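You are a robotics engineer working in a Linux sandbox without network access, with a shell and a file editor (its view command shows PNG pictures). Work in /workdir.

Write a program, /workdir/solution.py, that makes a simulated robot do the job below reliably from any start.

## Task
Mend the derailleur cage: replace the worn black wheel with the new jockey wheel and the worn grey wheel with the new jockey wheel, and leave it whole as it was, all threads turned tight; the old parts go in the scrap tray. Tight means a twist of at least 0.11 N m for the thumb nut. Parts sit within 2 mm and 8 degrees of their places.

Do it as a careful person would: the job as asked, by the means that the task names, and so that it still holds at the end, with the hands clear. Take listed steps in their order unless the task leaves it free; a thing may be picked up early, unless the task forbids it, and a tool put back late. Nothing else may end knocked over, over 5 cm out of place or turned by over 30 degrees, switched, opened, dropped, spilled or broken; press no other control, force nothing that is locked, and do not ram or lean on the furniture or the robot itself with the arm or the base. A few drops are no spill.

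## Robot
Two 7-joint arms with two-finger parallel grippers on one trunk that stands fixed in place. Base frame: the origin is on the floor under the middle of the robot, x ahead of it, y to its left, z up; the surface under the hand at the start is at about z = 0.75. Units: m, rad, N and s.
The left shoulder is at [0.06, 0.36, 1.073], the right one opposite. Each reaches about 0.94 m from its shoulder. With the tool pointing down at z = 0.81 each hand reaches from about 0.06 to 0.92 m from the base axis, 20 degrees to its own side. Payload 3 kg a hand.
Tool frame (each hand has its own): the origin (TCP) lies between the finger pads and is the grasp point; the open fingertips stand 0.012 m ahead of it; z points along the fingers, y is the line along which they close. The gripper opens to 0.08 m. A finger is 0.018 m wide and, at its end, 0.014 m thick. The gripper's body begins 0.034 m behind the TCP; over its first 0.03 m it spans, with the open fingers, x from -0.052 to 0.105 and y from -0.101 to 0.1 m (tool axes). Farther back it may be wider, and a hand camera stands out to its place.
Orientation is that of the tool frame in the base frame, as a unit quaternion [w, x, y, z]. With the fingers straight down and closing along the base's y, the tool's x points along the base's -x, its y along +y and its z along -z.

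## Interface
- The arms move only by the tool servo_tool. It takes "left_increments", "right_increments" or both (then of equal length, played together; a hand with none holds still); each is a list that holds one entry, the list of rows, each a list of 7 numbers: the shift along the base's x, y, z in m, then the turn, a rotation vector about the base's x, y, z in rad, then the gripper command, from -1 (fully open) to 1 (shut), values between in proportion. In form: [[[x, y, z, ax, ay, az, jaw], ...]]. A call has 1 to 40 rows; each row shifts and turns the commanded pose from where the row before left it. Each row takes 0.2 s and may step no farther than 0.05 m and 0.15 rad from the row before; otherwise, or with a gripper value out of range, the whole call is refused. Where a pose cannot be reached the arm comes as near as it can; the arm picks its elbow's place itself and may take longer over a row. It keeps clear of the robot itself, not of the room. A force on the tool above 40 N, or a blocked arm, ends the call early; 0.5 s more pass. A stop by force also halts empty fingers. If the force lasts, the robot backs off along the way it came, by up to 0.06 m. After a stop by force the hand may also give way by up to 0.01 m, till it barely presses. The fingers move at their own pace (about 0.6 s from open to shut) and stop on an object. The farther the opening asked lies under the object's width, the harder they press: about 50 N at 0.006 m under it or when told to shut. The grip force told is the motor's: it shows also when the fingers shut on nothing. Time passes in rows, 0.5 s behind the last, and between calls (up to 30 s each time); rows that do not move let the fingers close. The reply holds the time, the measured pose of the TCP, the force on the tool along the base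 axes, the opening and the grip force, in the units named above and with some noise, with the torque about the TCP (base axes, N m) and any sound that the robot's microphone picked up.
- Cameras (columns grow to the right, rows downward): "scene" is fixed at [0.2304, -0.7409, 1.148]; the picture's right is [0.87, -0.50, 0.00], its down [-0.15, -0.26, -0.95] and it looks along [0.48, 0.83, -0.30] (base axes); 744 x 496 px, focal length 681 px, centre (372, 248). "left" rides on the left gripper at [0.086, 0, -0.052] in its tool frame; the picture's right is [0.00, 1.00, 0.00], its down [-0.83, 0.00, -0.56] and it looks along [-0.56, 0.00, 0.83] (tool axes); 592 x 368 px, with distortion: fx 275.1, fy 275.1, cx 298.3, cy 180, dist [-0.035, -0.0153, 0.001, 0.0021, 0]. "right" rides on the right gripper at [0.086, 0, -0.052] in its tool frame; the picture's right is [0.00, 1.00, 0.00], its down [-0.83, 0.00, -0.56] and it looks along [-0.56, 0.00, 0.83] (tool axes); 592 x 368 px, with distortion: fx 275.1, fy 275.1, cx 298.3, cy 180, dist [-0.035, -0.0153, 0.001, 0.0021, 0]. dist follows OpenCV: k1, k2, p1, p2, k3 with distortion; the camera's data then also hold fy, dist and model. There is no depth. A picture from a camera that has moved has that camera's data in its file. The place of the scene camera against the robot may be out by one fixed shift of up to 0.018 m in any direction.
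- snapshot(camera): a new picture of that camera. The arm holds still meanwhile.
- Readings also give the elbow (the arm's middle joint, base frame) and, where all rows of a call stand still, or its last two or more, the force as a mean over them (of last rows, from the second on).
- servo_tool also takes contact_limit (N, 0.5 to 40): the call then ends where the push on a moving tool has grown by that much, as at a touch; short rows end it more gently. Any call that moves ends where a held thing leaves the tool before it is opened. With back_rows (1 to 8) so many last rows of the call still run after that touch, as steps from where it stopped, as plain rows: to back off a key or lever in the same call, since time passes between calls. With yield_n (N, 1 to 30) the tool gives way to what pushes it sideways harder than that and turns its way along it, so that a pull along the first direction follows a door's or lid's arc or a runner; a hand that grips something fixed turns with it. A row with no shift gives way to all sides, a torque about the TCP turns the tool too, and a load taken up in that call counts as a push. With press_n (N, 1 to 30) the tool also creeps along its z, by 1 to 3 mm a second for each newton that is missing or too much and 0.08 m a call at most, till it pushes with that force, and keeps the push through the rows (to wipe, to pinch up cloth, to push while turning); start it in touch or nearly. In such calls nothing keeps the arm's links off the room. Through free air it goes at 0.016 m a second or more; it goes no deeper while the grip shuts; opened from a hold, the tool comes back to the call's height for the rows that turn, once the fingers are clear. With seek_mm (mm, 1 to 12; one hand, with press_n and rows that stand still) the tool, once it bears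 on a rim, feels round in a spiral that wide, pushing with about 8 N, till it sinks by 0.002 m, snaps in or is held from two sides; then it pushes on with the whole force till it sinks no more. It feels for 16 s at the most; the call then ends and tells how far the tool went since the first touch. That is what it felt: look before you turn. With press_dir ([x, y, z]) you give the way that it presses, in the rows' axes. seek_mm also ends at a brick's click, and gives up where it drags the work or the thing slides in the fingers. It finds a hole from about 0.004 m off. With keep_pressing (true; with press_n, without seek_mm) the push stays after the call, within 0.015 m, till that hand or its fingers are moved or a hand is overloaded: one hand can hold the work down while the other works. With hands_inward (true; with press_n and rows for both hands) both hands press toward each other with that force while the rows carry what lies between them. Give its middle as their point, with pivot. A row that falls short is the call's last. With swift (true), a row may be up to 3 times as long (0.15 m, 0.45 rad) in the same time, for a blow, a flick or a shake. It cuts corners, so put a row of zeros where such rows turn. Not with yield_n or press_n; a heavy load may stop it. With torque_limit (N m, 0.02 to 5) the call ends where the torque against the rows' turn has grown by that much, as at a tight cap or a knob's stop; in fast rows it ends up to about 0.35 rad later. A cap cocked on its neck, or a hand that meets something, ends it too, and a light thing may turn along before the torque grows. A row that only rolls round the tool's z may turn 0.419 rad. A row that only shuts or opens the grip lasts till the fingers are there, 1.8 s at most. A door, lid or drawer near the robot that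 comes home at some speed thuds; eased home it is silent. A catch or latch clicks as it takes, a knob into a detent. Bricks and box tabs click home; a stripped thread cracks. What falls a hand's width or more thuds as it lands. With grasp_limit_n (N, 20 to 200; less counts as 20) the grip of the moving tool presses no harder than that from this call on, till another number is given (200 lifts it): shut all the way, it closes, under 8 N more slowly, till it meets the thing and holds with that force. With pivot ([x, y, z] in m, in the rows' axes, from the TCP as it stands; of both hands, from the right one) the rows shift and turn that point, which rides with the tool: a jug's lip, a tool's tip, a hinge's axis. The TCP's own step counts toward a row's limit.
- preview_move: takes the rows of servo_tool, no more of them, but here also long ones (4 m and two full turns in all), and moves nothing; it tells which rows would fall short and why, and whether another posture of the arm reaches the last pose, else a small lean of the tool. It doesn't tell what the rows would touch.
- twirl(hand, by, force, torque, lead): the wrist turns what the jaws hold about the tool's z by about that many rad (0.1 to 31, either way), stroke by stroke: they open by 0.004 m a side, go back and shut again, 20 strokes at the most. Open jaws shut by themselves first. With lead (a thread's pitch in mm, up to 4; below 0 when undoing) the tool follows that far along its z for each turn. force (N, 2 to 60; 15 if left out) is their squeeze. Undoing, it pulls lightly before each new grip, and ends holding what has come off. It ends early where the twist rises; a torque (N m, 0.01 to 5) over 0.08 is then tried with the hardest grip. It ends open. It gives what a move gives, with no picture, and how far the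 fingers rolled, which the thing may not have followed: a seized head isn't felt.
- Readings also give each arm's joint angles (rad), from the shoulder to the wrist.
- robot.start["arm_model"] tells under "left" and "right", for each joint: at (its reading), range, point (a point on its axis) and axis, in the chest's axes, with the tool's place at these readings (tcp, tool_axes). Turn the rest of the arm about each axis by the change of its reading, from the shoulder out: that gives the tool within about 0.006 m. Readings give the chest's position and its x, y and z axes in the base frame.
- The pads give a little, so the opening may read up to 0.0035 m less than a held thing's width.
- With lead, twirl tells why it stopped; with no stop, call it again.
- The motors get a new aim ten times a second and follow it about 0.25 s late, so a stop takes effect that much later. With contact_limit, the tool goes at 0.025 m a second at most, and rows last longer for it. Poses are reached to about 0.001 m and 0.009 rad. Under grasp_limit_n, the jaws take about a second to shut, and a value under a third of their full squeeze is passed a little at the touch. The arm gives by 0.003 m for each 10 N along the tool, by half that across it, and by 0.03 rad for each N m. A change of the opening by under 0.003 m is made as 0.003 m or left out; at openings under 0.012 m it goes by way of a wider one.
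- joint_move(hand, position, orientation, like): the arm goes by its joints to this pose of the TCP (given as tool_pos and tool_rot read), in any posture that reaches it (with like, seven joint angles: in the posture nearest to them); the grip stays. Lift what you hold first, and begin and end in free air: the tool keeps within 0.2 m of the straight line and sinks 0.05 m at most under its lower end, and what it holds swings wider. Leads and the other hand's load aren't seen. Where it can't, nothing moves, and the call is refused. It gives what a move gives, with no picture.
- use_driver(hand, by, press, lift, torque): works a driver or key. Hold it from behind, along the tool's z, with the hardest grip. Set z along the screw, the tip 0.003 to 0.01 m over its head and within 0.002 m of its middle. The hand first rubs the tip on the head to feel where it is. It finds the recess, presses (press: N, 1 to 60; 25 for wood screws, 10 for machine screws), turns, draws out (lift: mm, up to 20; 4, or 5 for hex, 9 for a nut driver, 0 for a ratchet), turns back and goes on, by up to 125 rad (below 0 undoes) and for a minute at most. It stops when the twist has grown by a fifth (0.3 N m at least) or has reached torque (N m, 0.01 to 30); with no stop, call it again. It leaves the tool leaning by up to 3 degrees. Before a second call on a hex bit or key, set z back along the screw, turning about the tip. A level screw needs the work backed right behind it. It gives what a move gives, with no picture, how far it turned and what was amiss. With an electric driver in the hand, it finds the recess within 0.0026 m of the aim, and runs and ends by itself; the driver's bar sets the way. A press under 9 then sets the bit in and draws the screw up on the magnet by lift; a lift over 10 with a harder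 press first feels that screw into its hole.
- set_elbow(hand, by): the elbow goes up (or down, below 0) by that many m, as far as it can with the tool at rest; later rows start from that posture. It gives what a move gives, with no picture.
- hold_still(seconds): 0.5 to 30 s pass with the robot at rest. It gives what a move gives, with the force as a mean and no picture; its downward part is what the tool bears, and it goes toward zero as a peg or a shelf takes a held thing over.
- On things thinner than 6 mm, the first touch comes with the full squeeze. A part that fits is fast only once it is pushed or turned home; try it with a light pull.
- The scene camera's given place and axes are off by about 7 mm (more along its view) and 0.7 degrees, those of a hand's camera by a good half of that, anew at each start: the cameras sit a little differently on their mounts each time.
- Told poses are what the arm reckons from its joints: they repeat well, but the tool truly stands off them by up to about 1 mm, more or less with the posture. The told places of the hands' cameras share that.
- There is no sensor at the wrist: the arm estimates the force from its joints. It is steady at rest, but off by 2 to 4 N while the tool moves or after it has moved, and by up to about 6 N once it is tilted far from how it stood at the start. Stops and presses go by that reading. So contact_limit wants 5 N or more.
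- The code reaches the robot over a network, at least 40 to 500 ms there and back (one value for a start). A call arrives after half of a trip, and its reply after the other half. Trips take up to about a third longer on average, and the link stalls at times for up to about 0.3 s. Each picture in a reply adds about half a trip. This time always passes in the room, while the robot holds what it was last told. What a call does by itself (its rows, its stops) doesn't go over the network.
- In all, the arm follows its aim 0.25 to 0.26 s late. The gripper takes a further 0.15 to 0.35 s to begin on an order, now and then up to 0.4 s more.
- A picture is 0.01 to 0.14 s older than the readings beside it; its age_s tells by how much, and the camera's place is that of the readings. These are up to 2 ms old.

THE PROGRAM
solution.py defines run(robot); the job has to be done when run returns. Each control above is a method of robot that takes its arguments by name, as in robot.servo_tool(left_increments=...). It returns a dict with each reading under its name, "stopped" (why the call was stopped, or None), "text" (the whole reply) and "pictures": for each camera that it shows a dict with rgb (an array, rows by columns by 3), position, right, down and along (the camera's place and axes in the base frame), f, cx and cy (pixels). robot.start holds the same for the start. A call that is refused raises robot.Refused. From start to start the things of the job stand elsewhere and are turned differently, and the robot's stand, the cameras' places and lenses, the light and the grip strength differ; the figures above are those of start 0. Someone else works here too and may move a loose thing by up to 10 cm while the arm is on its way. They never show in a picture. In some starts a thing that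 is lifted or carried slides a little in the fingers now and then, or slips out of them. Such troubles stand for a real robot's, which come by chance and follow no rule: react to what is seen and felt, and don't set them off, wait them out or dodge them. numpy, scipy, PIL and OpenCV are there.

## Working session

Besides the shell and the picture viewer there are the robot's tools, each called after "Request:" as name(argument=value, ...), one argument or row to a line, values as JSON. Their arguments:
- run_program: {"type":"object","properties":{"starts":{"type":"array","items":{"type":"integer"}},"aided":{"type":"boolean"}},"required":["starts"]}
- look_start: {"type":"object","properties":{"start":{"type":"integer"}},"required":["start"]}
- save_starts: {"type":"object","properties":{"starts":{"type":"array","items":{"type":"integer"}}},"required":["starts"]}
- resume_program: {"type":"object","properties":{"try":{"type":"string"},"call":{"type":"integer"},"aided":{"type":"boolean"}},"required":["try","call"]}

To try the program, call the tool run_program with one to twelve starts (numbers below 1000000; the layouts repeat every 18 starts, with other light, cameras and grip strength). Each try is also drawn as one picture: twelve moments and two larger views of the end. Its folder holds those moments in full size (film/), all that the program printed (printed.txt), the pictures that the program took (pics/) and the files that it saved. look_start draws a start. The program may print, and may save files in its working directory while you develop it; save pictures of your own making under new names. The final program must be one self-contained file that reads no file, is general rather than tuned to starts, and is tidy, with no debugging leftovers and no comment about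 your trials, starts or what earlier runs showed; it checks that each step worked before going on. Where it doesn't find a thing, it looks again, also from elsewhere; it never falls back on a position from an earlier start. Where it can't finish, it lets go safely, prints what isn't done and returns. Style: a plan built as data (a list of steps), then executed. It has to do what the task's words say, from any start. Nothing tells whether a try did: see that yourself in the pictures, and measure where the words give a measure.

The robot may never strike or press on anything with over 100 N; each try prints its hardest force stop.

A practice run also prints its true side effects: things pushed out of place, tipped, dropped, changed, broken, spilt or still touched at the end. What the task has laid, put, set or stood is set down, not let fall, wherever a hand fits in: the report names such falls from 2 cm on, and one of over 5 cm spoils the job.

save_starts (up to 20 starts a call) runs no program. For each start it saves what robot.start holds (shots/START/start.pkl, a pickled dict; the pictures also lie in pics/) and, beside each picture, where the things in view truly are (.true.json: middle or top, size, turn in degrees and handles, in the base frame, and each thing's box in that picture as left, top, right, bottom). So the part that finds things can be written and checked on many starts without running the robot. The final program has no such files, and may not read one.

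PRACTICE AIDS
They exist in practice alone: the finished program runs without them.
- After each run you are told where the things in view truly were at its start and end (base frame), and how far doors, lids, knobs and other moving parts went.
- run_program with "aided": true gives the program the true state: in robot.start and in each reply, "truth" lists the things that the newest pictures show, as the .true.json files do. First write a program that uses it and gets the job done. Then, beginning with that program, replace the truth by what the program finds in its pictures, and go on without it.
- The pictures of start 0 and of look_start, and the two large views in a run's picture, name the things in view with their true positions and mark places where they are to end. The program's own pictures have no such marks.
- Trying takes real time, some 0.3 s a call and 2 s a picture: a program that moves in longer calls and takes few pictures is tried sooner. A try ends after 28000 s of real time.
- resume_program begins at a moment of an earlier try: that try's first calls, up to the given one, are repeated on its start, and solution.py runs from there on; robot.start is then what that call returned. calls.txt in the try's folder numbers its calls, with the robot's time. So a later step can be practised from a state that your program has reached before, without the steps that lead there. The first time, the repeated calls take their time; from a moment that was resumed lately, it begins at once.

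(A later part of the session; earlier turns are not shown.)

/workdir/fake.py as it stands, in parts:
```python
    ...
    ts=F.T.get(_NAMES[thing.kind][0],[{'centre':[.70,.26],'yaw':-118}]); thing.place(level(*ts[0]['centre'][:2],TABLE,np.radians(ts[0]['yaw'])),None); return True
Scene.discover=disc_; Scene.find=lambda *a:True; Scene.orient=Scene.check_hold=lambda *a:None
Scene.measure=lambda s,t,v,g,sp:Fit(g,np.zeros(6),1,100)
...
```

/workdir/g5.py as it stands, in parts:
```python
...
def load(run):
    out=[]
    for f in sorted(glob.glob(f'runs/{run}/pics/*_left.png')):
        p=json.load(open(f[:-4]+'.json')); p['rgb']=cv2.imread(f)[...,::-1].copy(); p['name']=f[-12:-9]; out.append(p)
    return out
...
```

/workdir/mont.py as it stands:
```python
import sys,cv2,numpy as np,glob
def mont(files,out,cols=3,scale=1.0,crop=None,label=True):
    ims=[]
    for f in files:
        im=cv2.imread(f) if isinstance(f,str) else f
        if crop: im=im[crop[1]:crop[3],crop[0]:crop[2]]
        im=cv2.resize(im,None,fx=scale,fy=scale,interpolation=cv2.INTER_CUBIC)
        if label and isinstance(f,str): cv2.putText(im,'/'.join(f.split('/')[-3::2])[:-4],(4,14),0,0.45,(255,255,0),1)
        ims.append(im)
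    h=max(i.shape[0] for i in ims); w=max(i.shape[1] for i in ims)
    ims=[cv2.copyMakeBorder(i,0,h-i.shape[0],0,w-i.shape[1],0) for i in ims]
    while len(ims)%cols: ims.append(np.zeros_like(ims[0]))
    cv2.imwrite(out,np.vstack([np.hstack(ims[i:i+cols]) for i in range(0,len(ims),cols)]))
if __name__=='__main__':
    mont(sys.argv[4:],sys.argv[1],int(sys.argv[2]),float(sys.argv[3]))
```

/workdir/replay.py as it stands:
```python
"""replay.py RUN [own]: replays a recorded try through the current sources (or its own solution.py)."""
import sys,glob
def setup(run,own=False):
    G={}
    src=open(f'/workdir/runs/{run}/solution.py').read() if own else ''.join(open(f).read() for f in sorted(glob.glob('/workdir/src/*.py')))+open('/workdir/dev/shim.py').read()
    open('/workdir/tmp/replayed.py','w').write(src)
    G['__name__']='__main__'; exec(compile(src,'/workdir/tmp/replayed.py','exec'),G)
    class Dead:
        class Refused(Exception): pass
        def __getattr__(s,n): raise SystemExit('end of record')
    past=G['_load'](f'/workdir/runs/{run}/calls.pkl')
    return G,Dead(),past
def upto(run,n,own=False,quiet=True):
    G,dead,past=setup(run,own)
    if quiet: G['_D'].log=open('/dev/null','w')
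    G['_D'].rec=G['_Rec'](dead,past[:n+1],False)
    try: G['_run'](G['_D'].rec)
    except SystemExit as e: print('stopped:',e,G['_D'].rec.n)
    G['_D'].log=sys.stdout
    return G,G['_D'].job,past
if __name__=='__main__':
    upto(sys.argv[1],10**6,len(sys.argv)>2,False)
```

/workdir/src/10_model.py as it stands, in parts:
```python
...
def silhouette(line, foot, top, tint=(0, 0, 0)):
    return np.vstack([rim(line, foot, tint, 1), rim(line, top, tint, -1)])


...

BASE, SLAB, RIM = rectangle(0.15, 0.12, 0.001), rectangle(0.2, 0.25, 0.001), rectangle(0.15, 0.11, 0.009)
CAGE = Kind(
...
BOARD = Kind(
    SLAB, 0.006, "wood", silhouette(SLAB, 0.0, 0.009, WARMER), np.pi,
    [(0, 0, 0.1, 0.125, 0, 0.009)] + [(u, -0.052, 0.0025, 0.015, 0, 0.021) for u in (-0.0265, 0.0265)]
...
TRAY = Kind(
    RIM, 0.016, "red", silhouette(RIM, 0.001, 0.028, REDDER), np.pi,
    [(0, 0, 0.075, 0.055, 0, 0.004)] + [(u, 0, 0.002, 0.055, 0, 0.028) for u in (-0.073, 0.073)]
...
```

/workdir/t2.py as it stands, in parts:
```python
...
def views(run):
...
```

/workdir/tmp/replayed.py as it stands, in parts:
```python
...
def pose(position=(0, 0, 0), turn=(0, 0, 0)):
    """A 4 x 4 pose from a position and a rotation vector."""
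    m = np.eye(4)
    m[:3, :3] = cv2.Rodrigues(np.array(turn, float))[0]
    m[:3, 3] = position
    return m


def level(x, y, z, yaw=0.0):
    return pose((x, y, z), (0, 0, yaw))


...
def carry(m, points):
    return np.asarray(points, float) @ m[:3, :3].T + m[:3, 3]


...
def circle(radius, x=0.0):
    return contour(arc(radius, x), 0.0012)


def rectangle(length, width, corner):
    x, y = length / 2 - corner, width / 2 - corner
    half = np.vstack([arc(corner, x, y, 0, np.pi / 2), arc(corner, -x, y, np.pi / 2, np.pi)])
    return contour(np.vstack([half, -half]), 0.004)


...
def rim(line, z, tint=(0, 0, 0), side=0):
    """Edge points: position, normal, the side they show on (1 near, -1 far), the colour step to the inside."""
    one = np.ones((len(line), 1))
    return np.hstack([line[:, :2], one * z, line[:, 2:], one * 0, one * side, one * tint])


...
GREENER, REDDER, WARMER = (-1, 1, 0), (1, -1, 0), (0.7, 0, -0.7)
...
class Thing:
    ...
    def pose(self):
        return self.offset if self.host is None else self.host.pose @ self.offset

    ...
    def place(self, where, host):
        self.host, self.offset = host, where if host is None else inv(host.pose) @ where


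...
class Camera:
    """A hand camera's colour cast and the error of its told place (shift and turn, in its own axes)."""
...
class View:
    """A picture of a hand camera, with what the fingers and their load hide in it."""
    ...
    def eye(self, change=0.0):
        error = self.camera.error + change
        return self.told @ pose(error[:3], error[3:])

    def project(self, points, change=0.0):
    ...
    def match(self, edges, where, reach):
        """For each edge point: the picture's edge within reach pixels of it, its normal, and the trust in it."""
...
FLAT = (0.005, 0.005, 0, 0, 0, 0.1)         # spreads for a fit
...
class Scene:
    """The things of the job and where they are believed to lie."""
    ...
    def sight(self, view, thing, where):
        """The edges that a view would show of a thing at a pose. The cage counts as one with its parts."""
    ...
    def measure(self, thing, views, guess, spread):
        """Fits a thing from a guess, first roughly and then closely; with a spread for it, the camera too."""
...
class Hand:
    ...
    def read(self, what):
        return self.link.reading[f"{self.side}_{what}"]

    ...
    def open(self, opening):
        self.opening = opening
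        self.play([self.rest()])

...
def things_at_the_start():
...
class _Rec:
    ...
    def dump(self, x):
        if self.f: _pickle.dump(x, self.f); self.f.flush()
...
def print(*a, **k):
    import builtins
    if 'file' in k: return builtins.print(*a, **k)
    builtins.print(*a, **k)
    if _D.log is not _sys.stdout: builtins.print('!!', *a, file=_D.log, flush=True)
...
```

```bash
cd /workdir && cat > show.py <<'E'
"""show.py RUN [own]: draws every find of a recorded try to tmp/f/RUN_CALL_NAME.png, and pickles scenes+views."""
import replay,sys,cv2,numpy as np,os,copy
os.makedirs('tmp/f',exist_ok=True)
def draw(G,v,e,m,scale=1.25):
    im=cv2.resize((255*(v.picture['rgb'][...,::-1]/255.)**.7).astype(np.uint8),None,fx=scale,fy=scale,interpolation=cv2.INTER_CUBIC)
    k=cv2.resize(v.clear,im.shape[1::-1],interpolation=0)==0; im[k,0]=np.minimum(im[k,0].astype(int)+50,255)
    if len(e):
        q,n,c=v.match(e,m,2); uv=v.project(G['carry'](m,e[:,:3])); r=np.abs(((uv-q)*n).sum(1))
        for p,rr,cc in zip(uv,r,c): cv2.circle(im,tuple(np.round((p+.5)*scale-.5).astype(int)),1,(255,0,0) if cc<.3 else (0,255,0) if rr<1 else (0,0,255),-1)
    return im
if __name__=='__main__':
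    run=sys.argv[1]; G,dead,past=replay.setup(run,len(sys.argv)>2); D=G['_D']; D.log=open('tmp/replay.txt','w')
    def after(s,r,t,th,views,*a):
        if th.known:
            ims=[draw(G,v,s.sight(v,th,th.pose),th.pose) for v in views[-3:]]
            cv2.imwrite(f"tmp/f/{run[:3]}_{run.split('start')[1]}_{D.rec.n:03d}_{th.name.replace(' ','_')}{'' if r else '_FAIL'}.png",np.hstack(ims))
    G['_wrap'](G['Scene'],'find',after)
    G['_wrap'](G['Scene'],'check_hold',lambda s,r,t,h,v:after(s,1,0,h.load,[v]))
    D.rec=G['_Rec'](dead,past,False)
    try: G['_run'](D.rec)
    except SystemExit as e: print(e)
E
python show.py 008_start0 own >/dev/null; ls tmp/f | tr '\n' ' '; echo; awk '/== put the plate back/,/!! Trying/' runs/008_start0/log.txt | cut -c1-230
```

```text
008_0_009_cage.png 008_0_025_cage.png 008_0_025_first_nut.png 008_0_050_board.png 008_0_050_first_nut.png 008_0_059_board.png 008_0_059_first_nut.png 008_0_063_cage.png 008_0_063_second_nut.png 008_0_091_board.png 008_0_091_second_nut.png 008_0_100_board.png 008_0_100_second_nut.png 008_0_104_cage.png 008_0_104_plate.png 008_0_112_board.png 008_0_112_plate.png 008_0_121_board.png 008_0_121_plate.png 008_0_125_cage.png 008_0_125_worn_black_wheel.png 008_0_133_tray_FAIL.png 008_0_133_worn_black_wheel.png 008_0_137_tray.png 008_0_147_tray_FAIL.png 008_0_147_worn_black_wheel.png 008_0_151_board.png 008_0_151_first_new_wheel.png 008_0_159_cage.png 008_0_159_first_new_wheel.png 008_0_170_cage.png 008_0_170_first_new_wheel.png 008_0_174_cage.png 008_0_174_worn_grey_wheel.png 008_0_182_tray.png 008_0_182_worn_grey_wheel.png 008_0_192_tray_FAIL.png 008_0_192_worn_grey_wheel.png 008_0_196_board.png 008_0_196_second_new_wheel.png 008_0_204_cage.png 008_0_204_second_new_wheel.png 008_0_217_cage.png 008_0_217_second_new_wheel.png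 008_0_221_board.png 008_0_221_plate.png 008_0_229_cage.png 008_0_229_plate.png 008_0_245_cage.png 008_0_245_plate.png 008_0_264_board.png 008_0_264_plate.png 008_0_274_board.png 008_0_274_plate.png 008_0_282_cage.png 008_0_282_plate.png 008_0_291_cage.png 008_0_291_plate.png 008_0_295_board.png 008_0_295_first_nut.png 008_0_303_cage.png 008_0_303_first_nut.png 008_0_313_cage.png 008_0_313_first_nut_FAIL.png 008_0_317_first_nut.png 008_0_321_cage.png 008_0_321_first_nut.png 008_0_349_cage.png 008_0_349_first_nut.png 008_0_353_board.png 008_0_353_second_nut.png 008_0_361_cage.png 008_0_361_second_nut.png 008_0_370_cage.png 008_0_370_second_nut.png 008_0_374_cage.png 008_0_374_second_nut.png 008_0_407_cage.png 008_0_407_second_nut.png 
== put the plate back (t466)
 grip plate: cost 0.7 left twist-1.53 lean0.00 stretch0.375 at[0.5112 0.4001 0.7793] 0.0s
  #218 t470 l 13r d[-174.9  298.2  -28.9] a-0.52  -> [0.466  0.3931 0.8745] yaw-1.44 tilt0.00 w0.0289 F[ 0.1 -0.2  1.6] Tz0.03 j7 -0.611
  #219 snap left
  #220 t472 l 5r d[ 45.2   7.  -29.5] a-0.00  -> [0.5115 0.4008 0.8455] yaw-1.44 tilt0.00 w0.0289 F[0.3 0.1 1.3] Tz-0.01 j7 -0.642
  #221 snap left
 find board: OK [0.5638 0.4072 0.75  ] yaw-82.0 tilt0.0 ERR[ 0.8 -0.8] dyaw-1.0 (true yaw-81.0 tilt0) [*1.00/100 0.56/9] 0.2s
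 find plate: OK [0.5125 0.4001 0.771 ] yaw-82.3 tilt0.0 ERR[ 0.5 -0.9  0.3] dyaw-0.3 (true yaw-82.0 tilt0) [*0.93/94 *0.93/94] 0.2s
 grip plate: cost 0.4 left twist-1.53 lean0.00 stretch0.376 at[0.5125 0.4001 0.7793] 0.0s
  #222 t474 l 2r d[ 1.  -0.7 -0.5] a-0.00  -> [0.5124 0.4002 0.8447] yaw-1.44 tilt0.00 w0.0289 F[-0.1 -0.4  1.2] Tz0.21 j7 -0.641
  #223 t478 l 14r d[  0.    0.  -65.4] a0.00 {'contact_limit': 7} -> [0.5127 0.3994 0.7788] yaw-1.44 tilt0.00 w0.0289 F[ 0.4 -0.9  2.4] Tz-0.04 j7 -0.621
  #224 t479 l 1r d[0. 0. 0.] a0.00 {'grasp_limit_n': 200} -> [0.5127 0.3995 0.7789] yaw-1.44 tilt0.00 w0.0170 F[ 0.4 -0.8  2.5] Tz-0.04 j7 -0.62
  #225 t481 l 7r d[ 0.  0. 25.] a0.00 {'contact_limit': 7} -> [0.5123 0.3998 0.8044] yaw-1.44 tilt0.00 w0.0170 F[ 0.6 -0.5 -1. ] Tz-0.06 j7 -0.628
  #226 t485 l 14r d[ 112.9 -252.6  106.9] a0.09  -> [0.6251 0.1462 0.9105] yaw-1.35 tilt0.00 w0.0170 F[-0.2 -0.8  0.5] Tz0.04 j7 -0.272
  #227 snap left
  #228 t487 l 5r d[ 44.   10.9 -29.4] a0.00  -> [0.6692 0.158  0.8815] yaw-1.35 tilt0.00 w0.0165 F[ 0.6 -1.1  0.8] Tz0.08 j7 -0.349
  #229 snap left
 hold plate: off[0.6368 0.0217 7.9016] [0.6691 0.1586 0.8736] yaw-77.1 tilt0.2 ERR[ 0.1 -0.4  3.8] dyaw-0.1 (true yaw-77.0 tilt0) 0.7s
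 find cage: OK [0.6688 0.1577 0.75  ] yaw-77.5 tilt0.0 ERR[ 0.8 -0.3] dyaw-0.5 (true yaw-77.0 tilt0) [*0.62/173 *0.62/173] 0.2s
  #230 t490 l 2r d[-0.3 -0.9 -0.4] a-0.01  -> [0.6691 0.1575 0.8815] yaw-1.35 tilt0.01 w0.0165 F[ 0.3 -0.7  0.7] Tz0.05 j7 -0.361
  #231 t492 l 9r d[  0.    0.  -43.6] a0.00 {'contact_limit': 7} -> [0.6689 0.1573 0.8382] yaw-1.36 tilt0.01 w0.0165 F[ 0.9 -1.1  2. ] Tz0.13 j7 -0.356
  #232 t495 l 9r d[  0.    0.  -16.6] a0.00 {'contact_limit': 7} -> [0.6693 0.1569 0.8272] yaw-1.35 tilt0.01 w0.0165 F[ 1.7 -1.2  1.3] Tz0.13 j7 -0.353 STOP stopped in row 9 (left hand): the force on the tool changed by as much as
  #233 t496 l 3r d[ 0.   0.  -5.6] a0.00 {'contact_limit': 7} -> [0.6693 0.1568 0.8272] yaw-1.35 tilt0.01 w0.0165 F[ 1.3 -1.2  1.3] Tz0.14 j7 -0.353 STOP stopped in row 3 (left hand): the force on the tool changed by as much as wa
  #234 t504 l 3r d[0. 0. 0.] a0.00 {'press_n': 6, 'seek_mm': 4, 'press_dir': [0, 0, -1]} -> [0.668  0.1578 0.827 ] yaw-1.35 tilt0.00 w0.0165 F[ 1.3 -2.1  1.1] Tz0.0 j7 -0.344 STOP stopped in row 3 (left hand): it sank and bears ag
  #235 t505 l 3r d[ 0.   0.  -5.4] a0.00 {'contact_limit': 7} -> [0.668  0.1578 0.827 ] yaw-1.35 tilt0.00 w0.0165 F[ 1.3 -1.7  0.1] Tz0.06 j7 -0.346 STOP stopped in row 3 (left hand): the force on the tool changed by as much as wa
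  #236 t509 l 3r d[0. 0. 0.] a0.00 {'press_n': 6, 'seek_mm': 4, 'press_dir': [0, 0, -1]} -> [0.669  0.157  0.8266] yaw-1.34 tilt0.01 w0.0165 F[-0.5  0.7  0.5] Tz-0.06 j7 -0.342 STOP stopped in row 3 (left hand): it sank and bears 
  #237 t510 l 3r d[ 0.  0. -5.] a0.00 {'contact_limit': 7} -> [0.6689 0.1571 0.8266] yaw-1.34 tilt0.01 w0.0165 F[-0.1  0.5  0.7] Tz-0.09 j7 -0.344 STOP stopped in row 3 (left hand): the force on the tool changed by as much as was 
  #238 t515 l 3r d[0. 0. 0.] a0.00 {'press_n': 6, 'seek_mm': 4, 'press_dir': [0, 0, -1]} -> [0.6677 0.1574 0.8267] yaw-1.34 tilt0.01 w0.0165 F[0.1 0.2 0.7] Tz0.18 j7 -0.337 STOP stopped in row 3 (left hand): it sank and bears agai
  #239 t516 l 3r d[ 0.   0.  -5.1] a0.00 {'contact_limit': 7} -> [0.6677 0.1574 0.8267] yaw-1.34 tilt0.01 w0.0165 F[ 0.2 -0.1  0.8] Tz0.09 j7 -0.337 STOP stopped in row 3 (left hand): the force on the tool changed by as much as wa
  #240 t520 l 3r d[0. 0. 0.] a0.00 {'press_n': 6, 'seek_mm': 4, 'press_dir': [0, 0, -1]} -> [0.6686 0.1568 0.8265] yaw-1.35 tilt0.01 w0.0165 F[-0.2  0.2 -0.3] Tz0.18 j7 -0.34 STOP stopped in row 3 (left hand): it sank and bears ag
!! Trying to put the plate back: the plate does not go down to its place.
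```

```bash
cd /workdir && python mont.py tmp/m.png 1 0.9 tmp/f/008_0_133_tray_FAIL.png tmp/f/008_0_147_tray_FAIL.png tmp/f/008_0_050_board.png tmp/f/008_0_313_first_nut_FAIL.png
```

```text
(no output)
```

View /workdir/tmp/m.png

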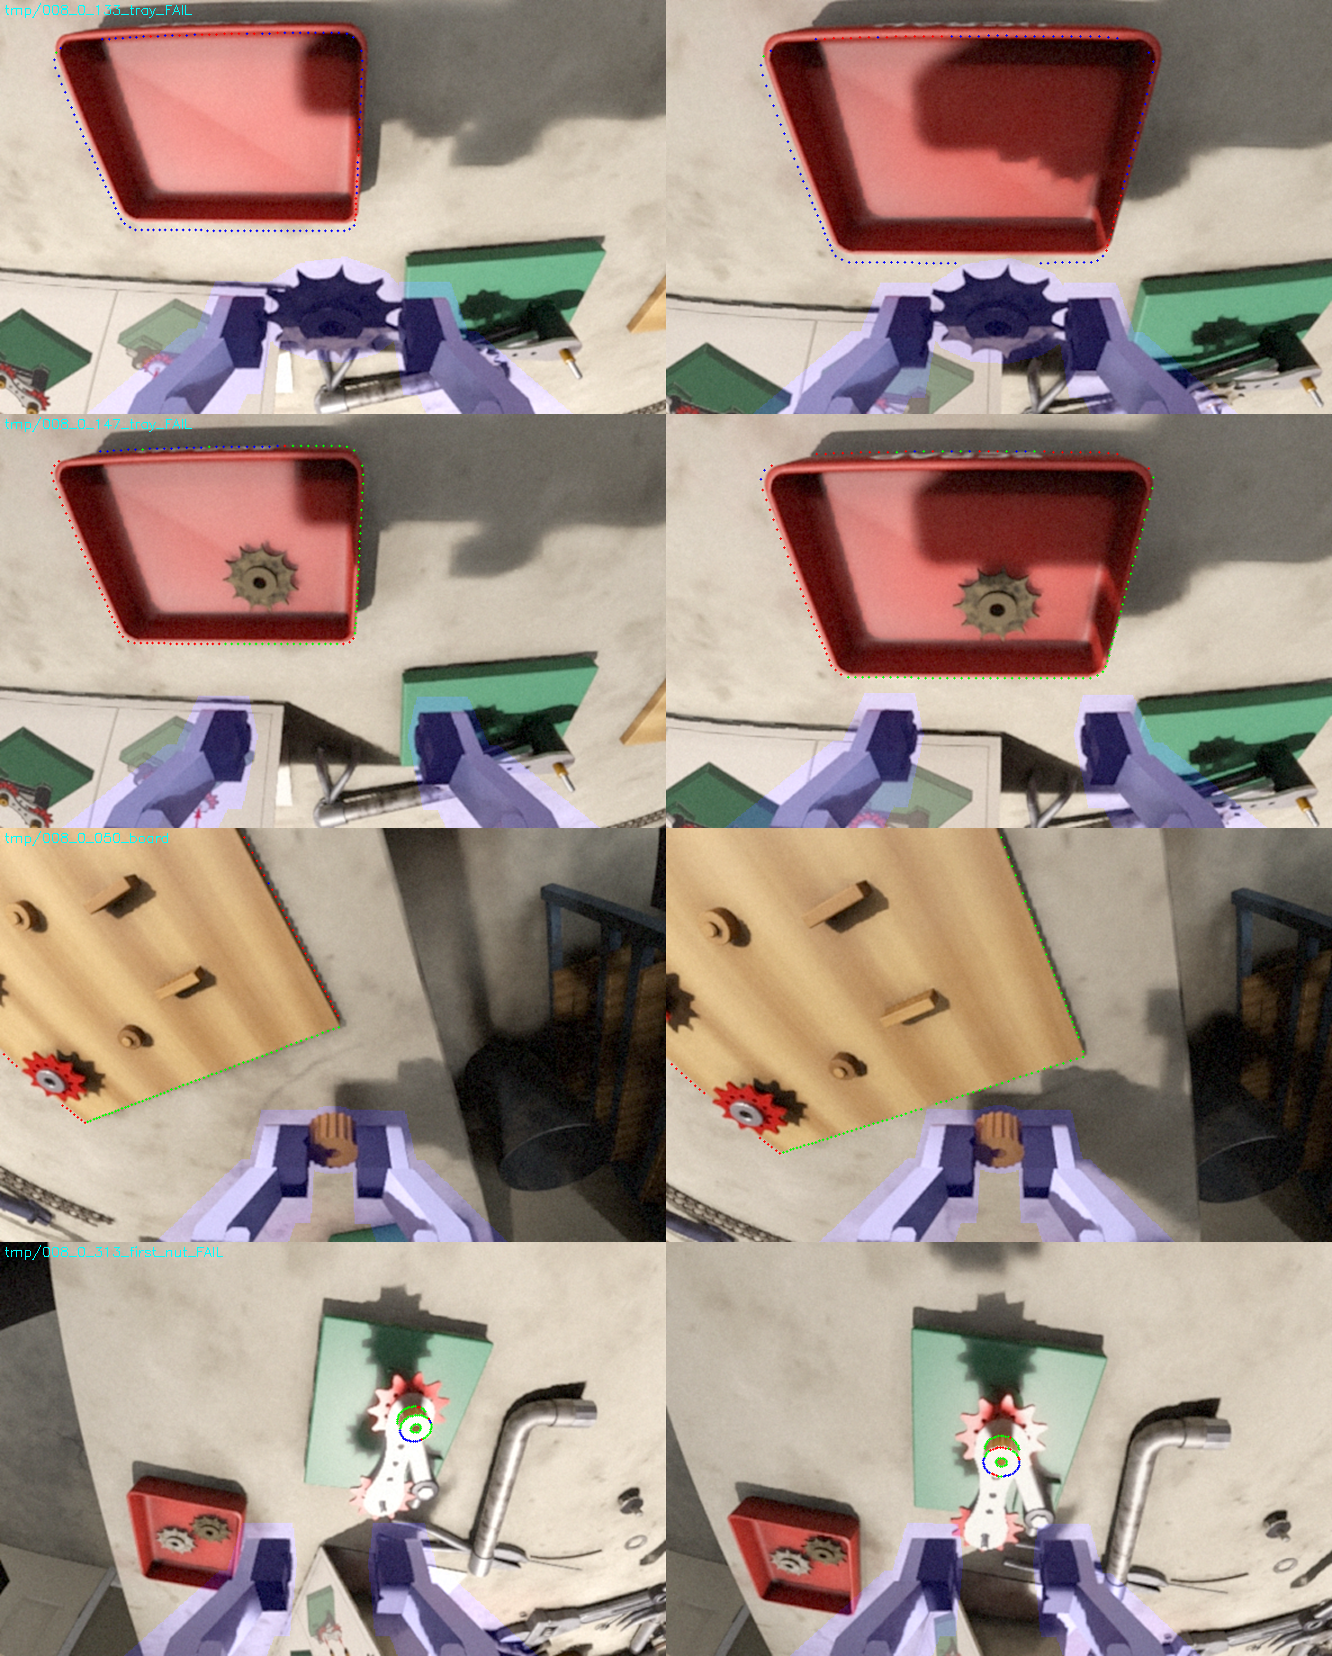

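```bash
cd /workdir && cat > collect.py <<'E'
import replay,copy,sys
def collect(run,own=True,names=None):
    """(call, name, found, scene copy before, views) for each find of a try."""
    G,dead,past=replay.setup(run,own); D=G['_D']; D.log=open('/dev/null','w'); out=[]
    f=G['Scene'].find
    def find(s,th,views,*a):
        before={n:(t.host.name if isinstance(t.host,G['Thing']) else None if t.host is None else 'hand',t.pose.copy() if t.known else None) for n,t in s.things.items()}
        r=f(s,th,views,*a)
        if not names or th.name in names: out.append(dict(n=D.rec.n,name=th.name,ok=r,before=before,after=th.pose.copy(),truth=D.rec.truth,
            views=[dict(picture=v.picture,tool=v.tool,error=v.camera.error.copy(),white=v.camera.white,clear=v.clear>0,past=v.past_fingers>0) for v in views]))
        return r
    G['Scene'].find=find; D.rec=G['_Rec'](dead,past,False)
    try: G['_run'](D.rec)
    except SystemExit as e: print(e)
    return out
if __name__=='__main__':
    import pickle
    for run in sys.argv[1:]: pickle.dump(collect(run),open(f'tmp/c_{run}.pkl','wb'))
E
cat > data.py <<'E'
import pickle,glob,sys,time
src=''.join(open(f).read() for f in sorted(glob.glob('/workdir/src/*.py'))); open('/workdir/tmp/replayed.py','w').write(src); exec(compile(src,'/workdir/tmp/replayed.py','exec'))
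np.set_printoptions(precision=4,suppress=True,linewidth=200)
class H: pose=np.eye(4)
def rebuild(c):
    sc=Scene(things_at_the_start())
    for n,(host,m) in c['before'].items():
        if m is not None: sc[n].place(m,H() if host=='hand' else host and sc[host])
    vs=[]
    for d in c['views']:
        cam=Camera.__new__(Camera); cam.white,cam.error=d['white'],d['error'].copy()
        v=View(d['picture'],cam,d['tool'],0.0); v.clear,v.past_fingers=d['clear'].astype(np.float32),d['past'].astype(np.float32); vs.append(v)
    return sc,vs
def cases(runs,names=None):
    for run in runs:
        for c in pickle.load(open(f'/workdir/tmp/c_{run}.pkl','rb')):
            if not names or any(n in c['name'] for n in names): c['run']=run; yield (c,*rebuild(c))
E
(python collect.py 008_start0 & python collect.py 008_start9; wait) >/dev/null; grep -vE "^  #|^ grip" runs/008_start9/log.txt | sed -E 's/\(true yaw[^)]*\)//; s/OK \[[^]]*\]//' | cut -c1-150 | grep -vE "ERR\[ ?-?0\.[0-9]? +-?0\.[0-9]? *(-?0\.[0-9]? *)?\].*\*0\.[7-9]"
```

```text
== find the cage, the board and the tray (t0)
 discover cage: [ 0.6636 -0.1816  0.75  ] yaw-133.6 tilt0.0 ERR[ 4.6 -2.6] dyaw-0.6  [0.26/50 0.29/70 *0.75/221 0.30/88 0.26/61 *0.70/189 *0.60/22 0.3
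 discover board: [0.7238 0.0987 0.75  ] yaw-102.3 tilt0.0 [0.34/10 0.27/18 *1.00/99 0.37/17 0.29/10 *1.00/26 0.50/12 0.27/13] 2.4s
 discover tray: [ 0.5155 -0.3544  0.75  ] yaw75.3 tilt0.0 ERR[-3.5  0.6] dyaw0.3  [0.20/6 0.15/5 0.00/0 0.39/7 1.00/0 *0.98/27 0.16/1 0.16/0] 9.4s
== undo the first nut (t14)
 find cage:  yaw-133.6 tilt0.0 ERR[-3.5  0.2] dyaw-0.6  [*0.65/151 *0.65/149] 0.2s
 calibrated right [-0.2556  2.0242  6.0167  3.932  -3.3509 -4.8058] [ 0.6591 -0.1785  0.75  ] yaw-133.3 tilt0.0 ERR[0.1 0.5] dyaw-0.3  1.4s
== lay the first nut aside (t161)
 hold first nut: off[ 0.3957  0.0589 13.0982] [0.6287 0.1189 0.8319] yaw100.3 tilt0.2 ERR[-0.3 -0.1  0.9] dyaw96.3  0.1s
 find board:  yaw-102.3 tilt0.0 ERR[-0. -2.] dyaw-0.3  [*0.85/79 *0.85/79] 0.1s
 find board:  yaw-102.3 tilt0.0 ERR[-0.1 -1.9] dyaw-0.3  [*0.87/78 *0.86/78] 0.1s
== undo the second nut (t186)
== lay the second nut aside (t278)
 hold second nut: off[ 0.0173  0.0074 13.8   ] [0.6095 0.0623 0.8319] yaw139.0 tilt0.1 ERR[-0.5  0.3 -0.1] dyaw102.0  0.1s
 find board: FAILED [0.7149 0.1001 0.75  ] yaw-102.3 tilt0.0 ERR[-0.1 -1.9] dyaw-0.3  [0.61/57 0.61/57 0.15/4 0.05/4 0.64/44 0.06/4 0.29/0] 0.6s
== lay the plate aside (t309)
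 hold plate: off[-0.2497 -0.004   9.1009] [0.6646 0.1129 0.8361] yaw-102.2 tilt0.1 ERR[-0.4 -0.1 -0.7] dyaw-0.2  0.8s
 find board:  yaw-102.2 tilt0.0 ERR[-0.2 -2. ] dyaw-0.2  [*0.80/65 *0.80/65] 0.1s
 find board:  yaw-102.3 tilt0.0 ERR[-0.  -1.7] dyaw-0.3  [*0.84/85 *0.84/85] 0.1s
== scrap the worn black wheel (t347)
 hold worn black wheel: off[ 0.239  -0.4085 11.8993] [ 0.5304 -0.3754  0.8329] yaw156.6 tilt0.2 ERR[ 0.4 -0.4 -0.4] dyaw-0.4  0.3s
 find tray: FAILED [ 0.5155 -0.3544  0.75  ] yaw75.3 tilt0.0 ERR[-3.5  0.6] dyaw0.3  [0.59/67 0.59/67 0.59/67 0.16/4 0.18/8 0.59/67 0.20/2 0.23/4] 0.7
 find tray: FAILED [ 0.5185 -0.3552  0.75  ] yaw75.2 tilt0.0 ERR[-1.5 -2.2] dyaw0.2  [0.61/66 0.27/28 0.61/66 0.19/10 0.26/6 0.03/1 0.04/3 0.14/10] 0.
== fit a new wheel in its place (t396)
 find first new wheel:  yaw-102.3 tilt0.0 ERR[0.2 1.  0.2] dyaw-0.3  [*0.77/152 *0.76/151] 0.2s
 hold first new wheel: off[ 1.1477 -0.4183 10.7396] [ 0.6849 -0.1518  0.8635] yaw-116.3 tilt0.2 ERR[-0.1 -0.8  0.2] dyaw-0.3  0.3s
 find cage:  yaw-133.2 tilt0.0 ERR[0.1 0.7] dyaw-0.2  [*0.68/258 *0.68/257] 0.2s
 find first new wheel:  yaw-116.7 tilt0.0 ERR[0.5 0.8 0.5] dyaw-0.7  [*0.69/138 *0.68/136] 0.2s
== scrap the worn grey wheel (t441)
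 find cage:  yaw-133.0 tilt0.0 ERR[0.2 0.4] dyaw-0.0  [*0.68/311 *0.68/311] 0.2s
 find worn grey wheel:  yaw-133.4 tilt0.0 ERR[-0.1  0.3  0.5] dyaw-0.4  [*0.65/114 *0.68/123] 0.2s
 hold worn grey wheel: off[-0.5235 -0.4283 12.1964] [ 0.5336 -0.3761  0.8327] yaw-170.6 tilt0.2 ERR[ 0.6 -1.2  0.4] dyaw-0.6  0.3s
 find tray: FAILED [ 0.5185 -0.3552  0.75  ] yaw75.2 tilt0.0 ERR[-1.5 -2.2] dyaw0.2  [0.53/59 0.45/36 0.54/58 0.09/5 0.32/2 0.45/36 0.09/3 0.33/1] 0.8
 find tray: FAILED [ 0.5191 -0.3529  0.75  ] yaw75.1 tilt0.0 ERR[-0.9  0.1] dyaw0.1  [0.56/63 0.15/13 0.54/56 0.30/1 0.23/8 0.06/2 0.22/6 0.13/6] 0.7s
== fit a new wheel in its place (t489)
 find cage:  yaw-133.5 tilt0.0 ERR[ 4.4 -3.9] dyaw-0.5  [*0.86/166 *0.86/164] 0.1s
 calibrated left [ 0.5498 -2.8326 -1.9422  9.6256 -3.6198  4.6403] [ 0.6586 -0.1794  0.75  ] yaw-133.7 tilt0.0 ERR[-0.4 -0.4] dyaw-0.7  1.1s
 find board:  yaw-103.2 tilt0.0 ERR[-0.5  1.5] dyaw-1.2  [*0.76/82 *0.76/82] 0.2s
 hold second new wheel: off[-1.0465  0.2846 12.3228] [ 0.6335 -0.2088  0.863 ] yaw-152.2 tilt1.0 ERR[ 0.6 -3.8 -0.3] dyaw-2.2  0.3s
 find cage:  yaw-133.9 tilt0.0 ERR[ 1.3 -1. ] dyaw-0.9  [*0.64/178 *0.64/180] 0.2s
 find cage:  yaw-133.5 tilt0.0 ERR[ 0.8 -0.1] dyaw-0.5  [*0.64/325 *0.64/325] 0.2s
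 find second new wheel:  yaw-69.0 tilt0.0 ERR[ 0.2 -0.1  0.5] dyaw-1.0  [*0.66/128 *0.66/129] 0.2s
== put the plate back (t587)
 find board:  yaw-102.2 tilt0.0 ERR[-0.2 -1.7] dyaw-0.2  [*0.78/84 *0.78/84] 0.2s
 hold plate: off[0.5189 0.0044 8.7011] [ 0.6605 -0.1787  0.8729] yaw-133.4 tilt0.4 ERR[-0.5  0.3  0.1] dyaw-0.4  0.7s
== set the first nut on its stud (t635)
 find board: FAILED [0.7148 0.1003 0.75  ] yaw-102.2 tilt0.0 ERR[-0.2 -1.7] dyaw-0.2  [0.30/36 0.30/36 0.30/36 0.19/8 0.24/0 0.30/36 0.05/5 0.25/0] 0.
 hold first nut: off[ 0.2223 -0.0103 13.9994] [ 0.6838 -0.1509  0.8808] yaw79.3 tilt0.2 ERR[-0.2  0.1 -0.2] dyaw97.3  0.2s
== tighten the first nut (t679)
== set the second nut on its stud (t801)
 find board: FAILED [0.7148 0.1003 0.75  ] yaw-102.2 tilt0.0 ERR[-0.2 -1.7] dyaw-0.2  [0.61/74 0.60/73 0.60/73 0.05/6 0.19/6 0.60/73 0.08/2 0.05/2] 0.
 find second nut:  yaw52.7 tilt0.0 ERR[-0.  -0.4  0. ] dyaw97.7  [*1.00/79 *1.00/78 0.36/23] 0.1s
 hold second nut: off[ 0.6044 -0.0511 14.0001] [ 0.6344 -0.2047  0.8812] yaw30.3 tilt0.3 ERR[-0.6  0.3  0.2] dyaw91.3  0.2s
== tighten the second nut (t839)
== take the hands clear (t959)
!! The cage is mended and the worn wheels are in the scrap tray.
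== end (t965)
```

```bash
cd /workdir && cat > t11.py <<'E'
from data import *
from scipy.optimize import minimize
which=sys.argv[1]
C=[x for x in cases(['008_start0','008_start9'],[which])]
K=C[0][1][which].kind
def setshape(p):
    if which=='tray':
        K.edges=np.vstack([rim(rectangle(p[0]-2*p[4],p[1]-2*p[4],p[2]),0.001,REDDER,1),rim(rectangle(p[0],p[1],p[2]),p[3],REDDER,-1)])
    else:
        K.edges=np.vstack([rim(rectangle(p[0]-2*p[3],p[1]-2*p[3],.001),0.0,WARMER,1),rim(rectangle(p[0],p[1],.001),p[2],WARMER,-1)])
p0=np.array([.15,.11,.009,.028,0] if which=='tray' else [.2,.25,.009,0])
poses=[c['after'] for c,_,_ in C]
p=p0.copy()
for it in range(5):
    setshape(p); A=[];b=[];ag=[]
    for i,(c,sc,vs) in enumerate(C):
        F=sc.measure(sc[which],vs,poses[i],FLAT); poses[i]=m=F.pose; ag.append(F.agreement)
        rows=[];ms=[]
        for v in vs:
            e=sc.sight(v,sc[which],m)
            if len(e)<12: continue
            q,n,t=v.match(e,m,4); P=e[:,:3]
            def mi(P,m=m): return ((v.project(carry(m,P))-q)*n).sum(1)
            m0=mi(P); d=1e-4; N=e[:,3:6]; foot=(e[:,6]>0)[:,None]
            cols=[mi(P+d*np.sign(P)*(1,0,0)/2),mi(P+d*np.sign(P)*(0,1,0)/2),mi(P+d*~foot*np.array((0,0,1))),mi(P-d*N*foot),mi(P+(d,0,0)),mi(P+(0,d,0)),mi(P,m@level(0,0,0,d*10))]
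            w=np.sqrt(t/(1+(m0/1.5)**2)); rows.append((np.array(cols)-m0).T/d*w[:,None]); ms.append(m0*w)
        J=np.vstack(rows); r=np.concatenate(ms); Q=J[:,4:]; pr=lambda X:X-Q@np.linalg.lstsq(Q,X,rcond=None)[0]
        A.append(pr(J[:,:4])); b.append(pr(r))
    x=-np.linalg.lstsq(np.vstack(A),np.concatenate(b),rcond=None)[0]
    print(p,np.round(ag,2))
    p[[0,1,3,4] if which=='tray' else [0,1,2,3]]+=x
E
python t11.py tray & python t11.py board > tmp/o.txt; wait; cat tmp/o.txt
```

```text
[0.15  0.11  0.009 0.028 0.   ] [0.36 0.78 0.58 0.82 0.69 0.59 0.72 0.61 0.53 0.74 0.56]
[0.15   0.1096 0.009  0.0272 0.0002] [0.9  0.78 0.84 0.95 0.93 0.93 0.76 0.94 0.97 0.79 0.96]
[0.1499 0.1095 0.009  0.0272 0.0003] [0.88 0.8  0.82 0.95 0.93 0.93 0.77 0.93 0.98 0.8  0.94]
[0.1499 0.1095 0.009  0.0272 0.0004] [0.89 0.79 0.82 0.95 0.93 0.92 0.77 0.92 0.98 0.8  0.93]
[0.1499 0.1095 0.009  0.0272 0.0004] [0.89 0.8  0.82 0.94 0.93 0.92 0.78 0.92 0.98 0.8  0.93]
[0.2   0.25  0.009 0.   ] [0.73 0.74 0.71 0.75 1.   1.   1.   0.95 1.   0.99 1.   0.72 0.9  0.85 0.87 0.61 0.94 0.87 0.8  0.84 0.95 0.76 0.78 0.3  0.61]
[0.1999 0.25   0.0085 0.0006] [0.85 0.86 0.84 0.9  1.   1.   0.99 0.99 0.97 0.99 1.   0.72 0.95 0.93 0.92 1.   0.98 0.94 1.   1.   1.   0.89 0.99 0.8  0.97]
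[0.1999 0.25   0.0084 0.0007] [0.85 0.85 0.81 0.91 1.   1.   0.99 0.99 0.91 0.99 1.   0.7  0.95 0.95 0.96 1.   0.99 0.94 1.   1.   1.   0.91 1.   0.94 0.98]
[0.1999 0.2499 0.0084 0.0007] [0.86 0.85 0.82 0.92 1.   1.   0.99 0.99 0.89 0.99 1.   0.69 0.96 0.95 0.96 0.99 0.99 0.95 1.   1.   1.   0.91 1.   0.96 0.98]
[0.1999 0.2499 0.0084 0.0007] [0.85 0.85 0.8  0.92 1.   1.   0.99 0.99 0.89 0.99 1.   0.68 0.96 0.94 0.96 0.99 0.99 0.95 1.   1.   1.   0.91 1.   0.97 0.99]
```

```bash
cd /workdir && python - <<'E'
p='src/10_model.py'; s=open(p).read()
s=s.replace("rectangle(0.15, 0.11, 0.009)","rectangle(0.1497, 0.1093, 0.009)").replace("silhouette(RIM, 0.001, 0.028, REDDER)","silhouette(RIM, 0.0015, 0.0273, REDDER)")
s=s.replace("rectangle(0.2, 0.25, 0.001)","rectangle(0.1995, 0.2495, 0.001)").replace("silhouette(SLAB, 0.0, 0.009, WARMER)","silhouette(SLAB, 0.0008, 0.0086, WARMER)")
open(p,'w').write(s)
E
python mont.py tmp/m.png 1 0.9 tmp/f/008_0_245_cage.png tmp/f/008_0_159_cage.png tmp/f/008_0_303_cage.png; python mont.py tmp/m2.png 2 1.5 tmp/f/008_0_159_first_new_wheel.png tmp/f/008_0_229_plate.png; python - <<'E'
import cv2
im=cv2.imread('/workdir/tmp/m2.png'); cv2.imwrite('/workdir/tmp/m2.png',im[380:])
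E
```

```text
(no output)
```

View /workdir/tmp/m.png

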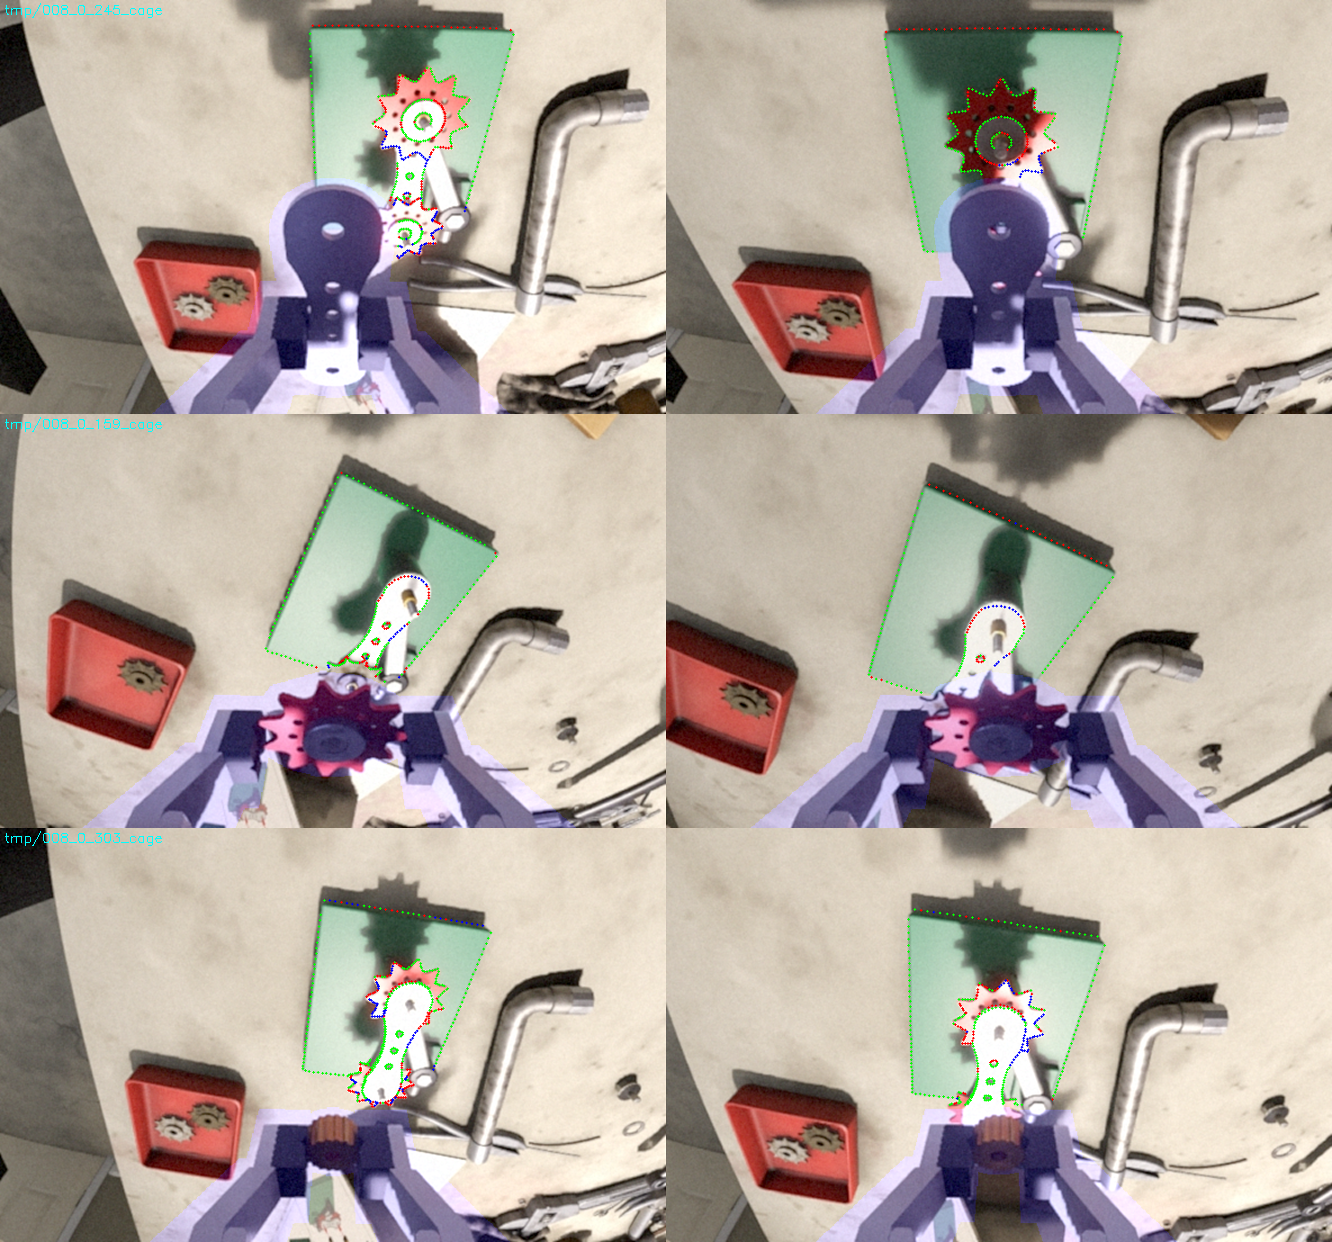

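View /workdir/tmp/m2.png

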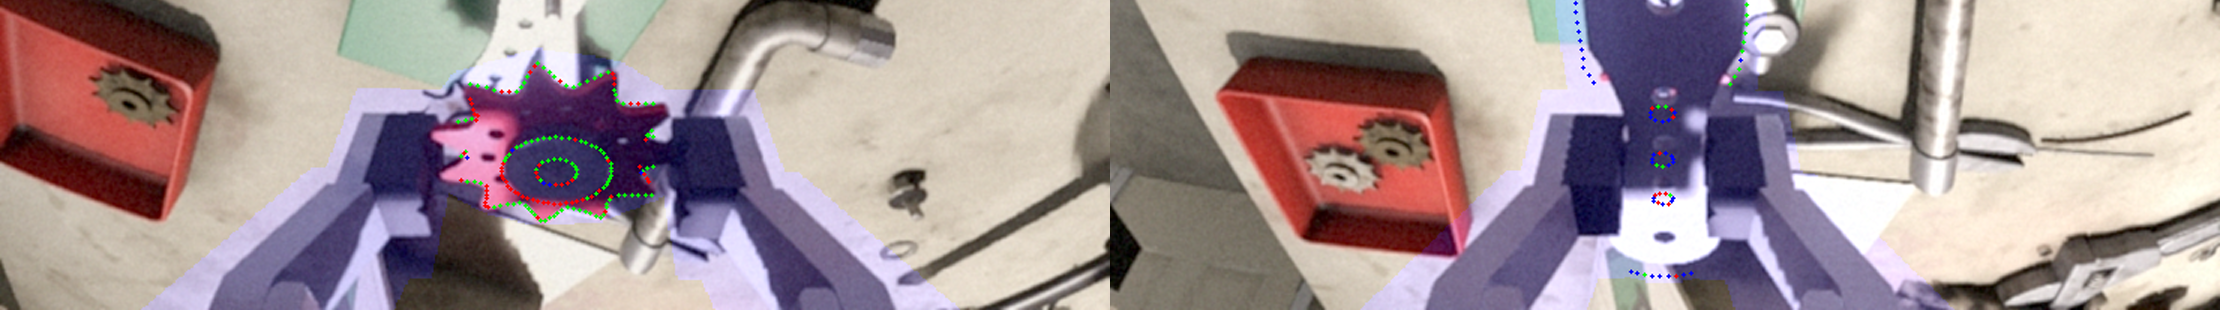

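```bash
cd /workdir && cat > holds.py <<'E'
import replay,sys,pickle,numpy as np
from numpy.linalg import inv,norm
for run in sys.argv[1:]:
    G,dead,past=replay.setup(run,True); D=G['_D']; D.log=open('/dev/null','w'); out=[]
    f=G['Hand'].view
    def view(h,*a):
        v=f(h,*a); th=h.load
        if th and D.rec.truth:
            ts=[t for t in D.rec.truth if t['name'] in G['_NAMES'][th.kind] and 'centre' in t]
            t=min(ts,key=lambda t:norm(np.array(t['centre'])-h.pose[:3,3])) if ts else None
            if t:
                c=G['carry'](inv(h.pose),t['centre']); b=G['carry'](h.taken,(0,0,G['_HALF'][th.kind]))
                out.append(dict(n=D.rec.n,name=th.name,picture=v.picture,tool=v.tool,error=v.camera.error.copy(),white=v.camera.white,width=h.read('gripper_width'),taken=h.taken,true=c,tilt=t['tilt'],yaw=t['yaw']))
                if norm(c-b)>.0015 or t['tilt']>1.5+np.degrees(G['tilt_of'](h.pose)): print(run,D.rec.n,th.name,'taken',np.round(b*1e3,1),'slid',np.round((c-b)*1e3,1),'tilt',t['tilt'],'w',h.read('gripper_width'))
        return v
    G['Hand'].view=view
    G['_wrap'](G['Hand'],'take_up',lambda h,r,t,th:setattr(h,'taken',th.offset.copy()))
    D.rec=G['_Rec'](dead,past,False)
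    G['print']=lambda *a,**k:None
    try: G['_run'](D.rec)
    except SystemExit as e: print(e)
    pickle.dump(out,open(f'tmp/h_{run}.pkl','wb'))
E
python holds.py 008_start0 > tmp/o.txt & python holds.py 008_start9; wait; cat tmp/o.txt; grep -A14 "^  #152 " runs/008_start0/log.txt | cut -c1-210
```

```text
008_start0 89 second nut taken [0.1 0.  8.3] slid [-0.2  0.2  2.8] tilt 0 w 0.0159
008_start0 91 second nut taken [0.1 0.  8.3] slid [-0.3  0.2  1.8] tilt 0 w 0.0159
008_start0 180 worn grey wheel taken [ 0.5 -0.4  6.7] slid [-0.9  1.2 -0.3] tilt 0 w 0.0467
008_start0 229 plate taken [0.6 0.  6.7] slid [0.4 0.  3.8] tilt 0 w 0.0165
008_start0 243 plate taken [0.6 0.  6.7] slid [ 1.1 -0.2  3. ] tilt 1 w 0.0165
008_start0 245 plate taken [0.6 0.  6.7] slid [ 0.9 -0.2  3.5] tilt 1 w 0.0165
008_start0 262 plate taken [0.6 0.  6.7] slid [0.3 0.  2.4] tilt 1 w 0.0165
008_start0 264 plate taken [0.6 0.  6.7] slid [ 0.2 -0.8  2. ] tilt 0 w 0.0165
  #152 t356 l 2r d[1.2 0.4 0.1] a-0.00  -> [0.6545 0.3738 0.8448] yaw0.70 tilt0.00 w0.0586 F[ 0.2 -2.   0.4] Tz0.0 j7 1.379
  #153 t360 l 14r d[  0.    0.  -65.6] a0.00 {'contact_limit': 7} -> [0.6546 0.3731 0.779 ] yaw0.70 tilt0.00 w0.0586 F[ 0.9 -0.4  1. ] Tz0.1 j7 1.407
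  #154 t361 l 1r d[0. 0. 0.] a0.00 {'grasp_limit_n': 200} -> [0.6545 0.3733 0.7793] yaw0.71 tilt0.00 w0.0478 F[ 0.7 -0.3  0.8] Tz0.1 j7 1.407
  #155 t364 l 7r d[ 0.  0. 25.] a0.00 {'contact_limit': 7} -> [0.6539 0.3729 0.8045] yaw0.71 tilt0.00 w0.0478 F[ 1.7 -1.6 -1.1] Tz0.07 j7 1.398
  #156 t368 l 18r d[ -29.1 -205.8  102. ] a-1.63  -> [0.626  0.1681 0.9065] yaw-0.92 tilt0.00 w0.0478 F[0.9 0.2 0.5] Tz0.07 j7 0.108
  #157 snap left
  #158 t370 l 5r d[ 34.7  26.1 -29.9] a-0.00  -> [0.6607 0.1946 0.8763] yaw-0.92 tilt0.00 w0.0478 F[ 0.4 -0.5  0.1] Tz0.03 j7 0.026
  #159 snap left
 hold first new wheel: off[-2.2885  0.25   13.7323] [0.6623 0.1929 0.8626] yaw-175.5 tilt1.2 ERR[ 1.2 -2.  -0.7] dyaw-0.5 (true yaw-175.0 tilt0) 0.3s
 find cage: OK [0.6689 0.1557 0.75  ] yaw-77.5 tilt0.0 ERR[ 0.9 -2.3] dyaw-0.5 (true yaw-77.0 tilt0) [*0.67/79 *0.67/79] 0.1s
  #160 t372 l 2r d[-1.2 -1.3  1.3] a-0.00  -> [0.6597 0.1927 0.8783] yaw-0.92 tilt0.02 w0.0478 F[-0.2 -0.6 -1.2] Tz0.0 j7 0.028
  #161 t374 l 7r d[  0.    0.  -34.5] a0.00 {'contact_limit': 7} -> [0.6589 0.1922 0.8431] yaw-0.92 tilt0.02 w0.0478 F[ 0.3 -0.6  2.1] Tz-0.05 j7 0.038
  #162 t375 l 2r d[0.6 1.1 0.7] a-0.00  -> [0.6601 0.194  0.844 ] yaw-0.92 tilt0.02 w0.0478 F[-0.2 -1.5  0.2] Tz0.04 j7 0.035
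  #163 t376 l 2r d[-0.6 -0.7 -0.2] a-0.00  -> [0.6597 0.1933 0.8437] yaw-0.92 tilt0.03 w0.0478 F[ 0.2 -0.8  1.1] Tz0.16 j7 0.038
  #164 t380 l 13r d[  0.    0.  -25.6] a0.00 {'contact_limit': 7} -> [0.6597 0.1935 0.8187] yaw-0.92 tilt0.03 w0.0478 F[ 0.5 -0.6  4.4] Tz0.16 j7 0.044
```

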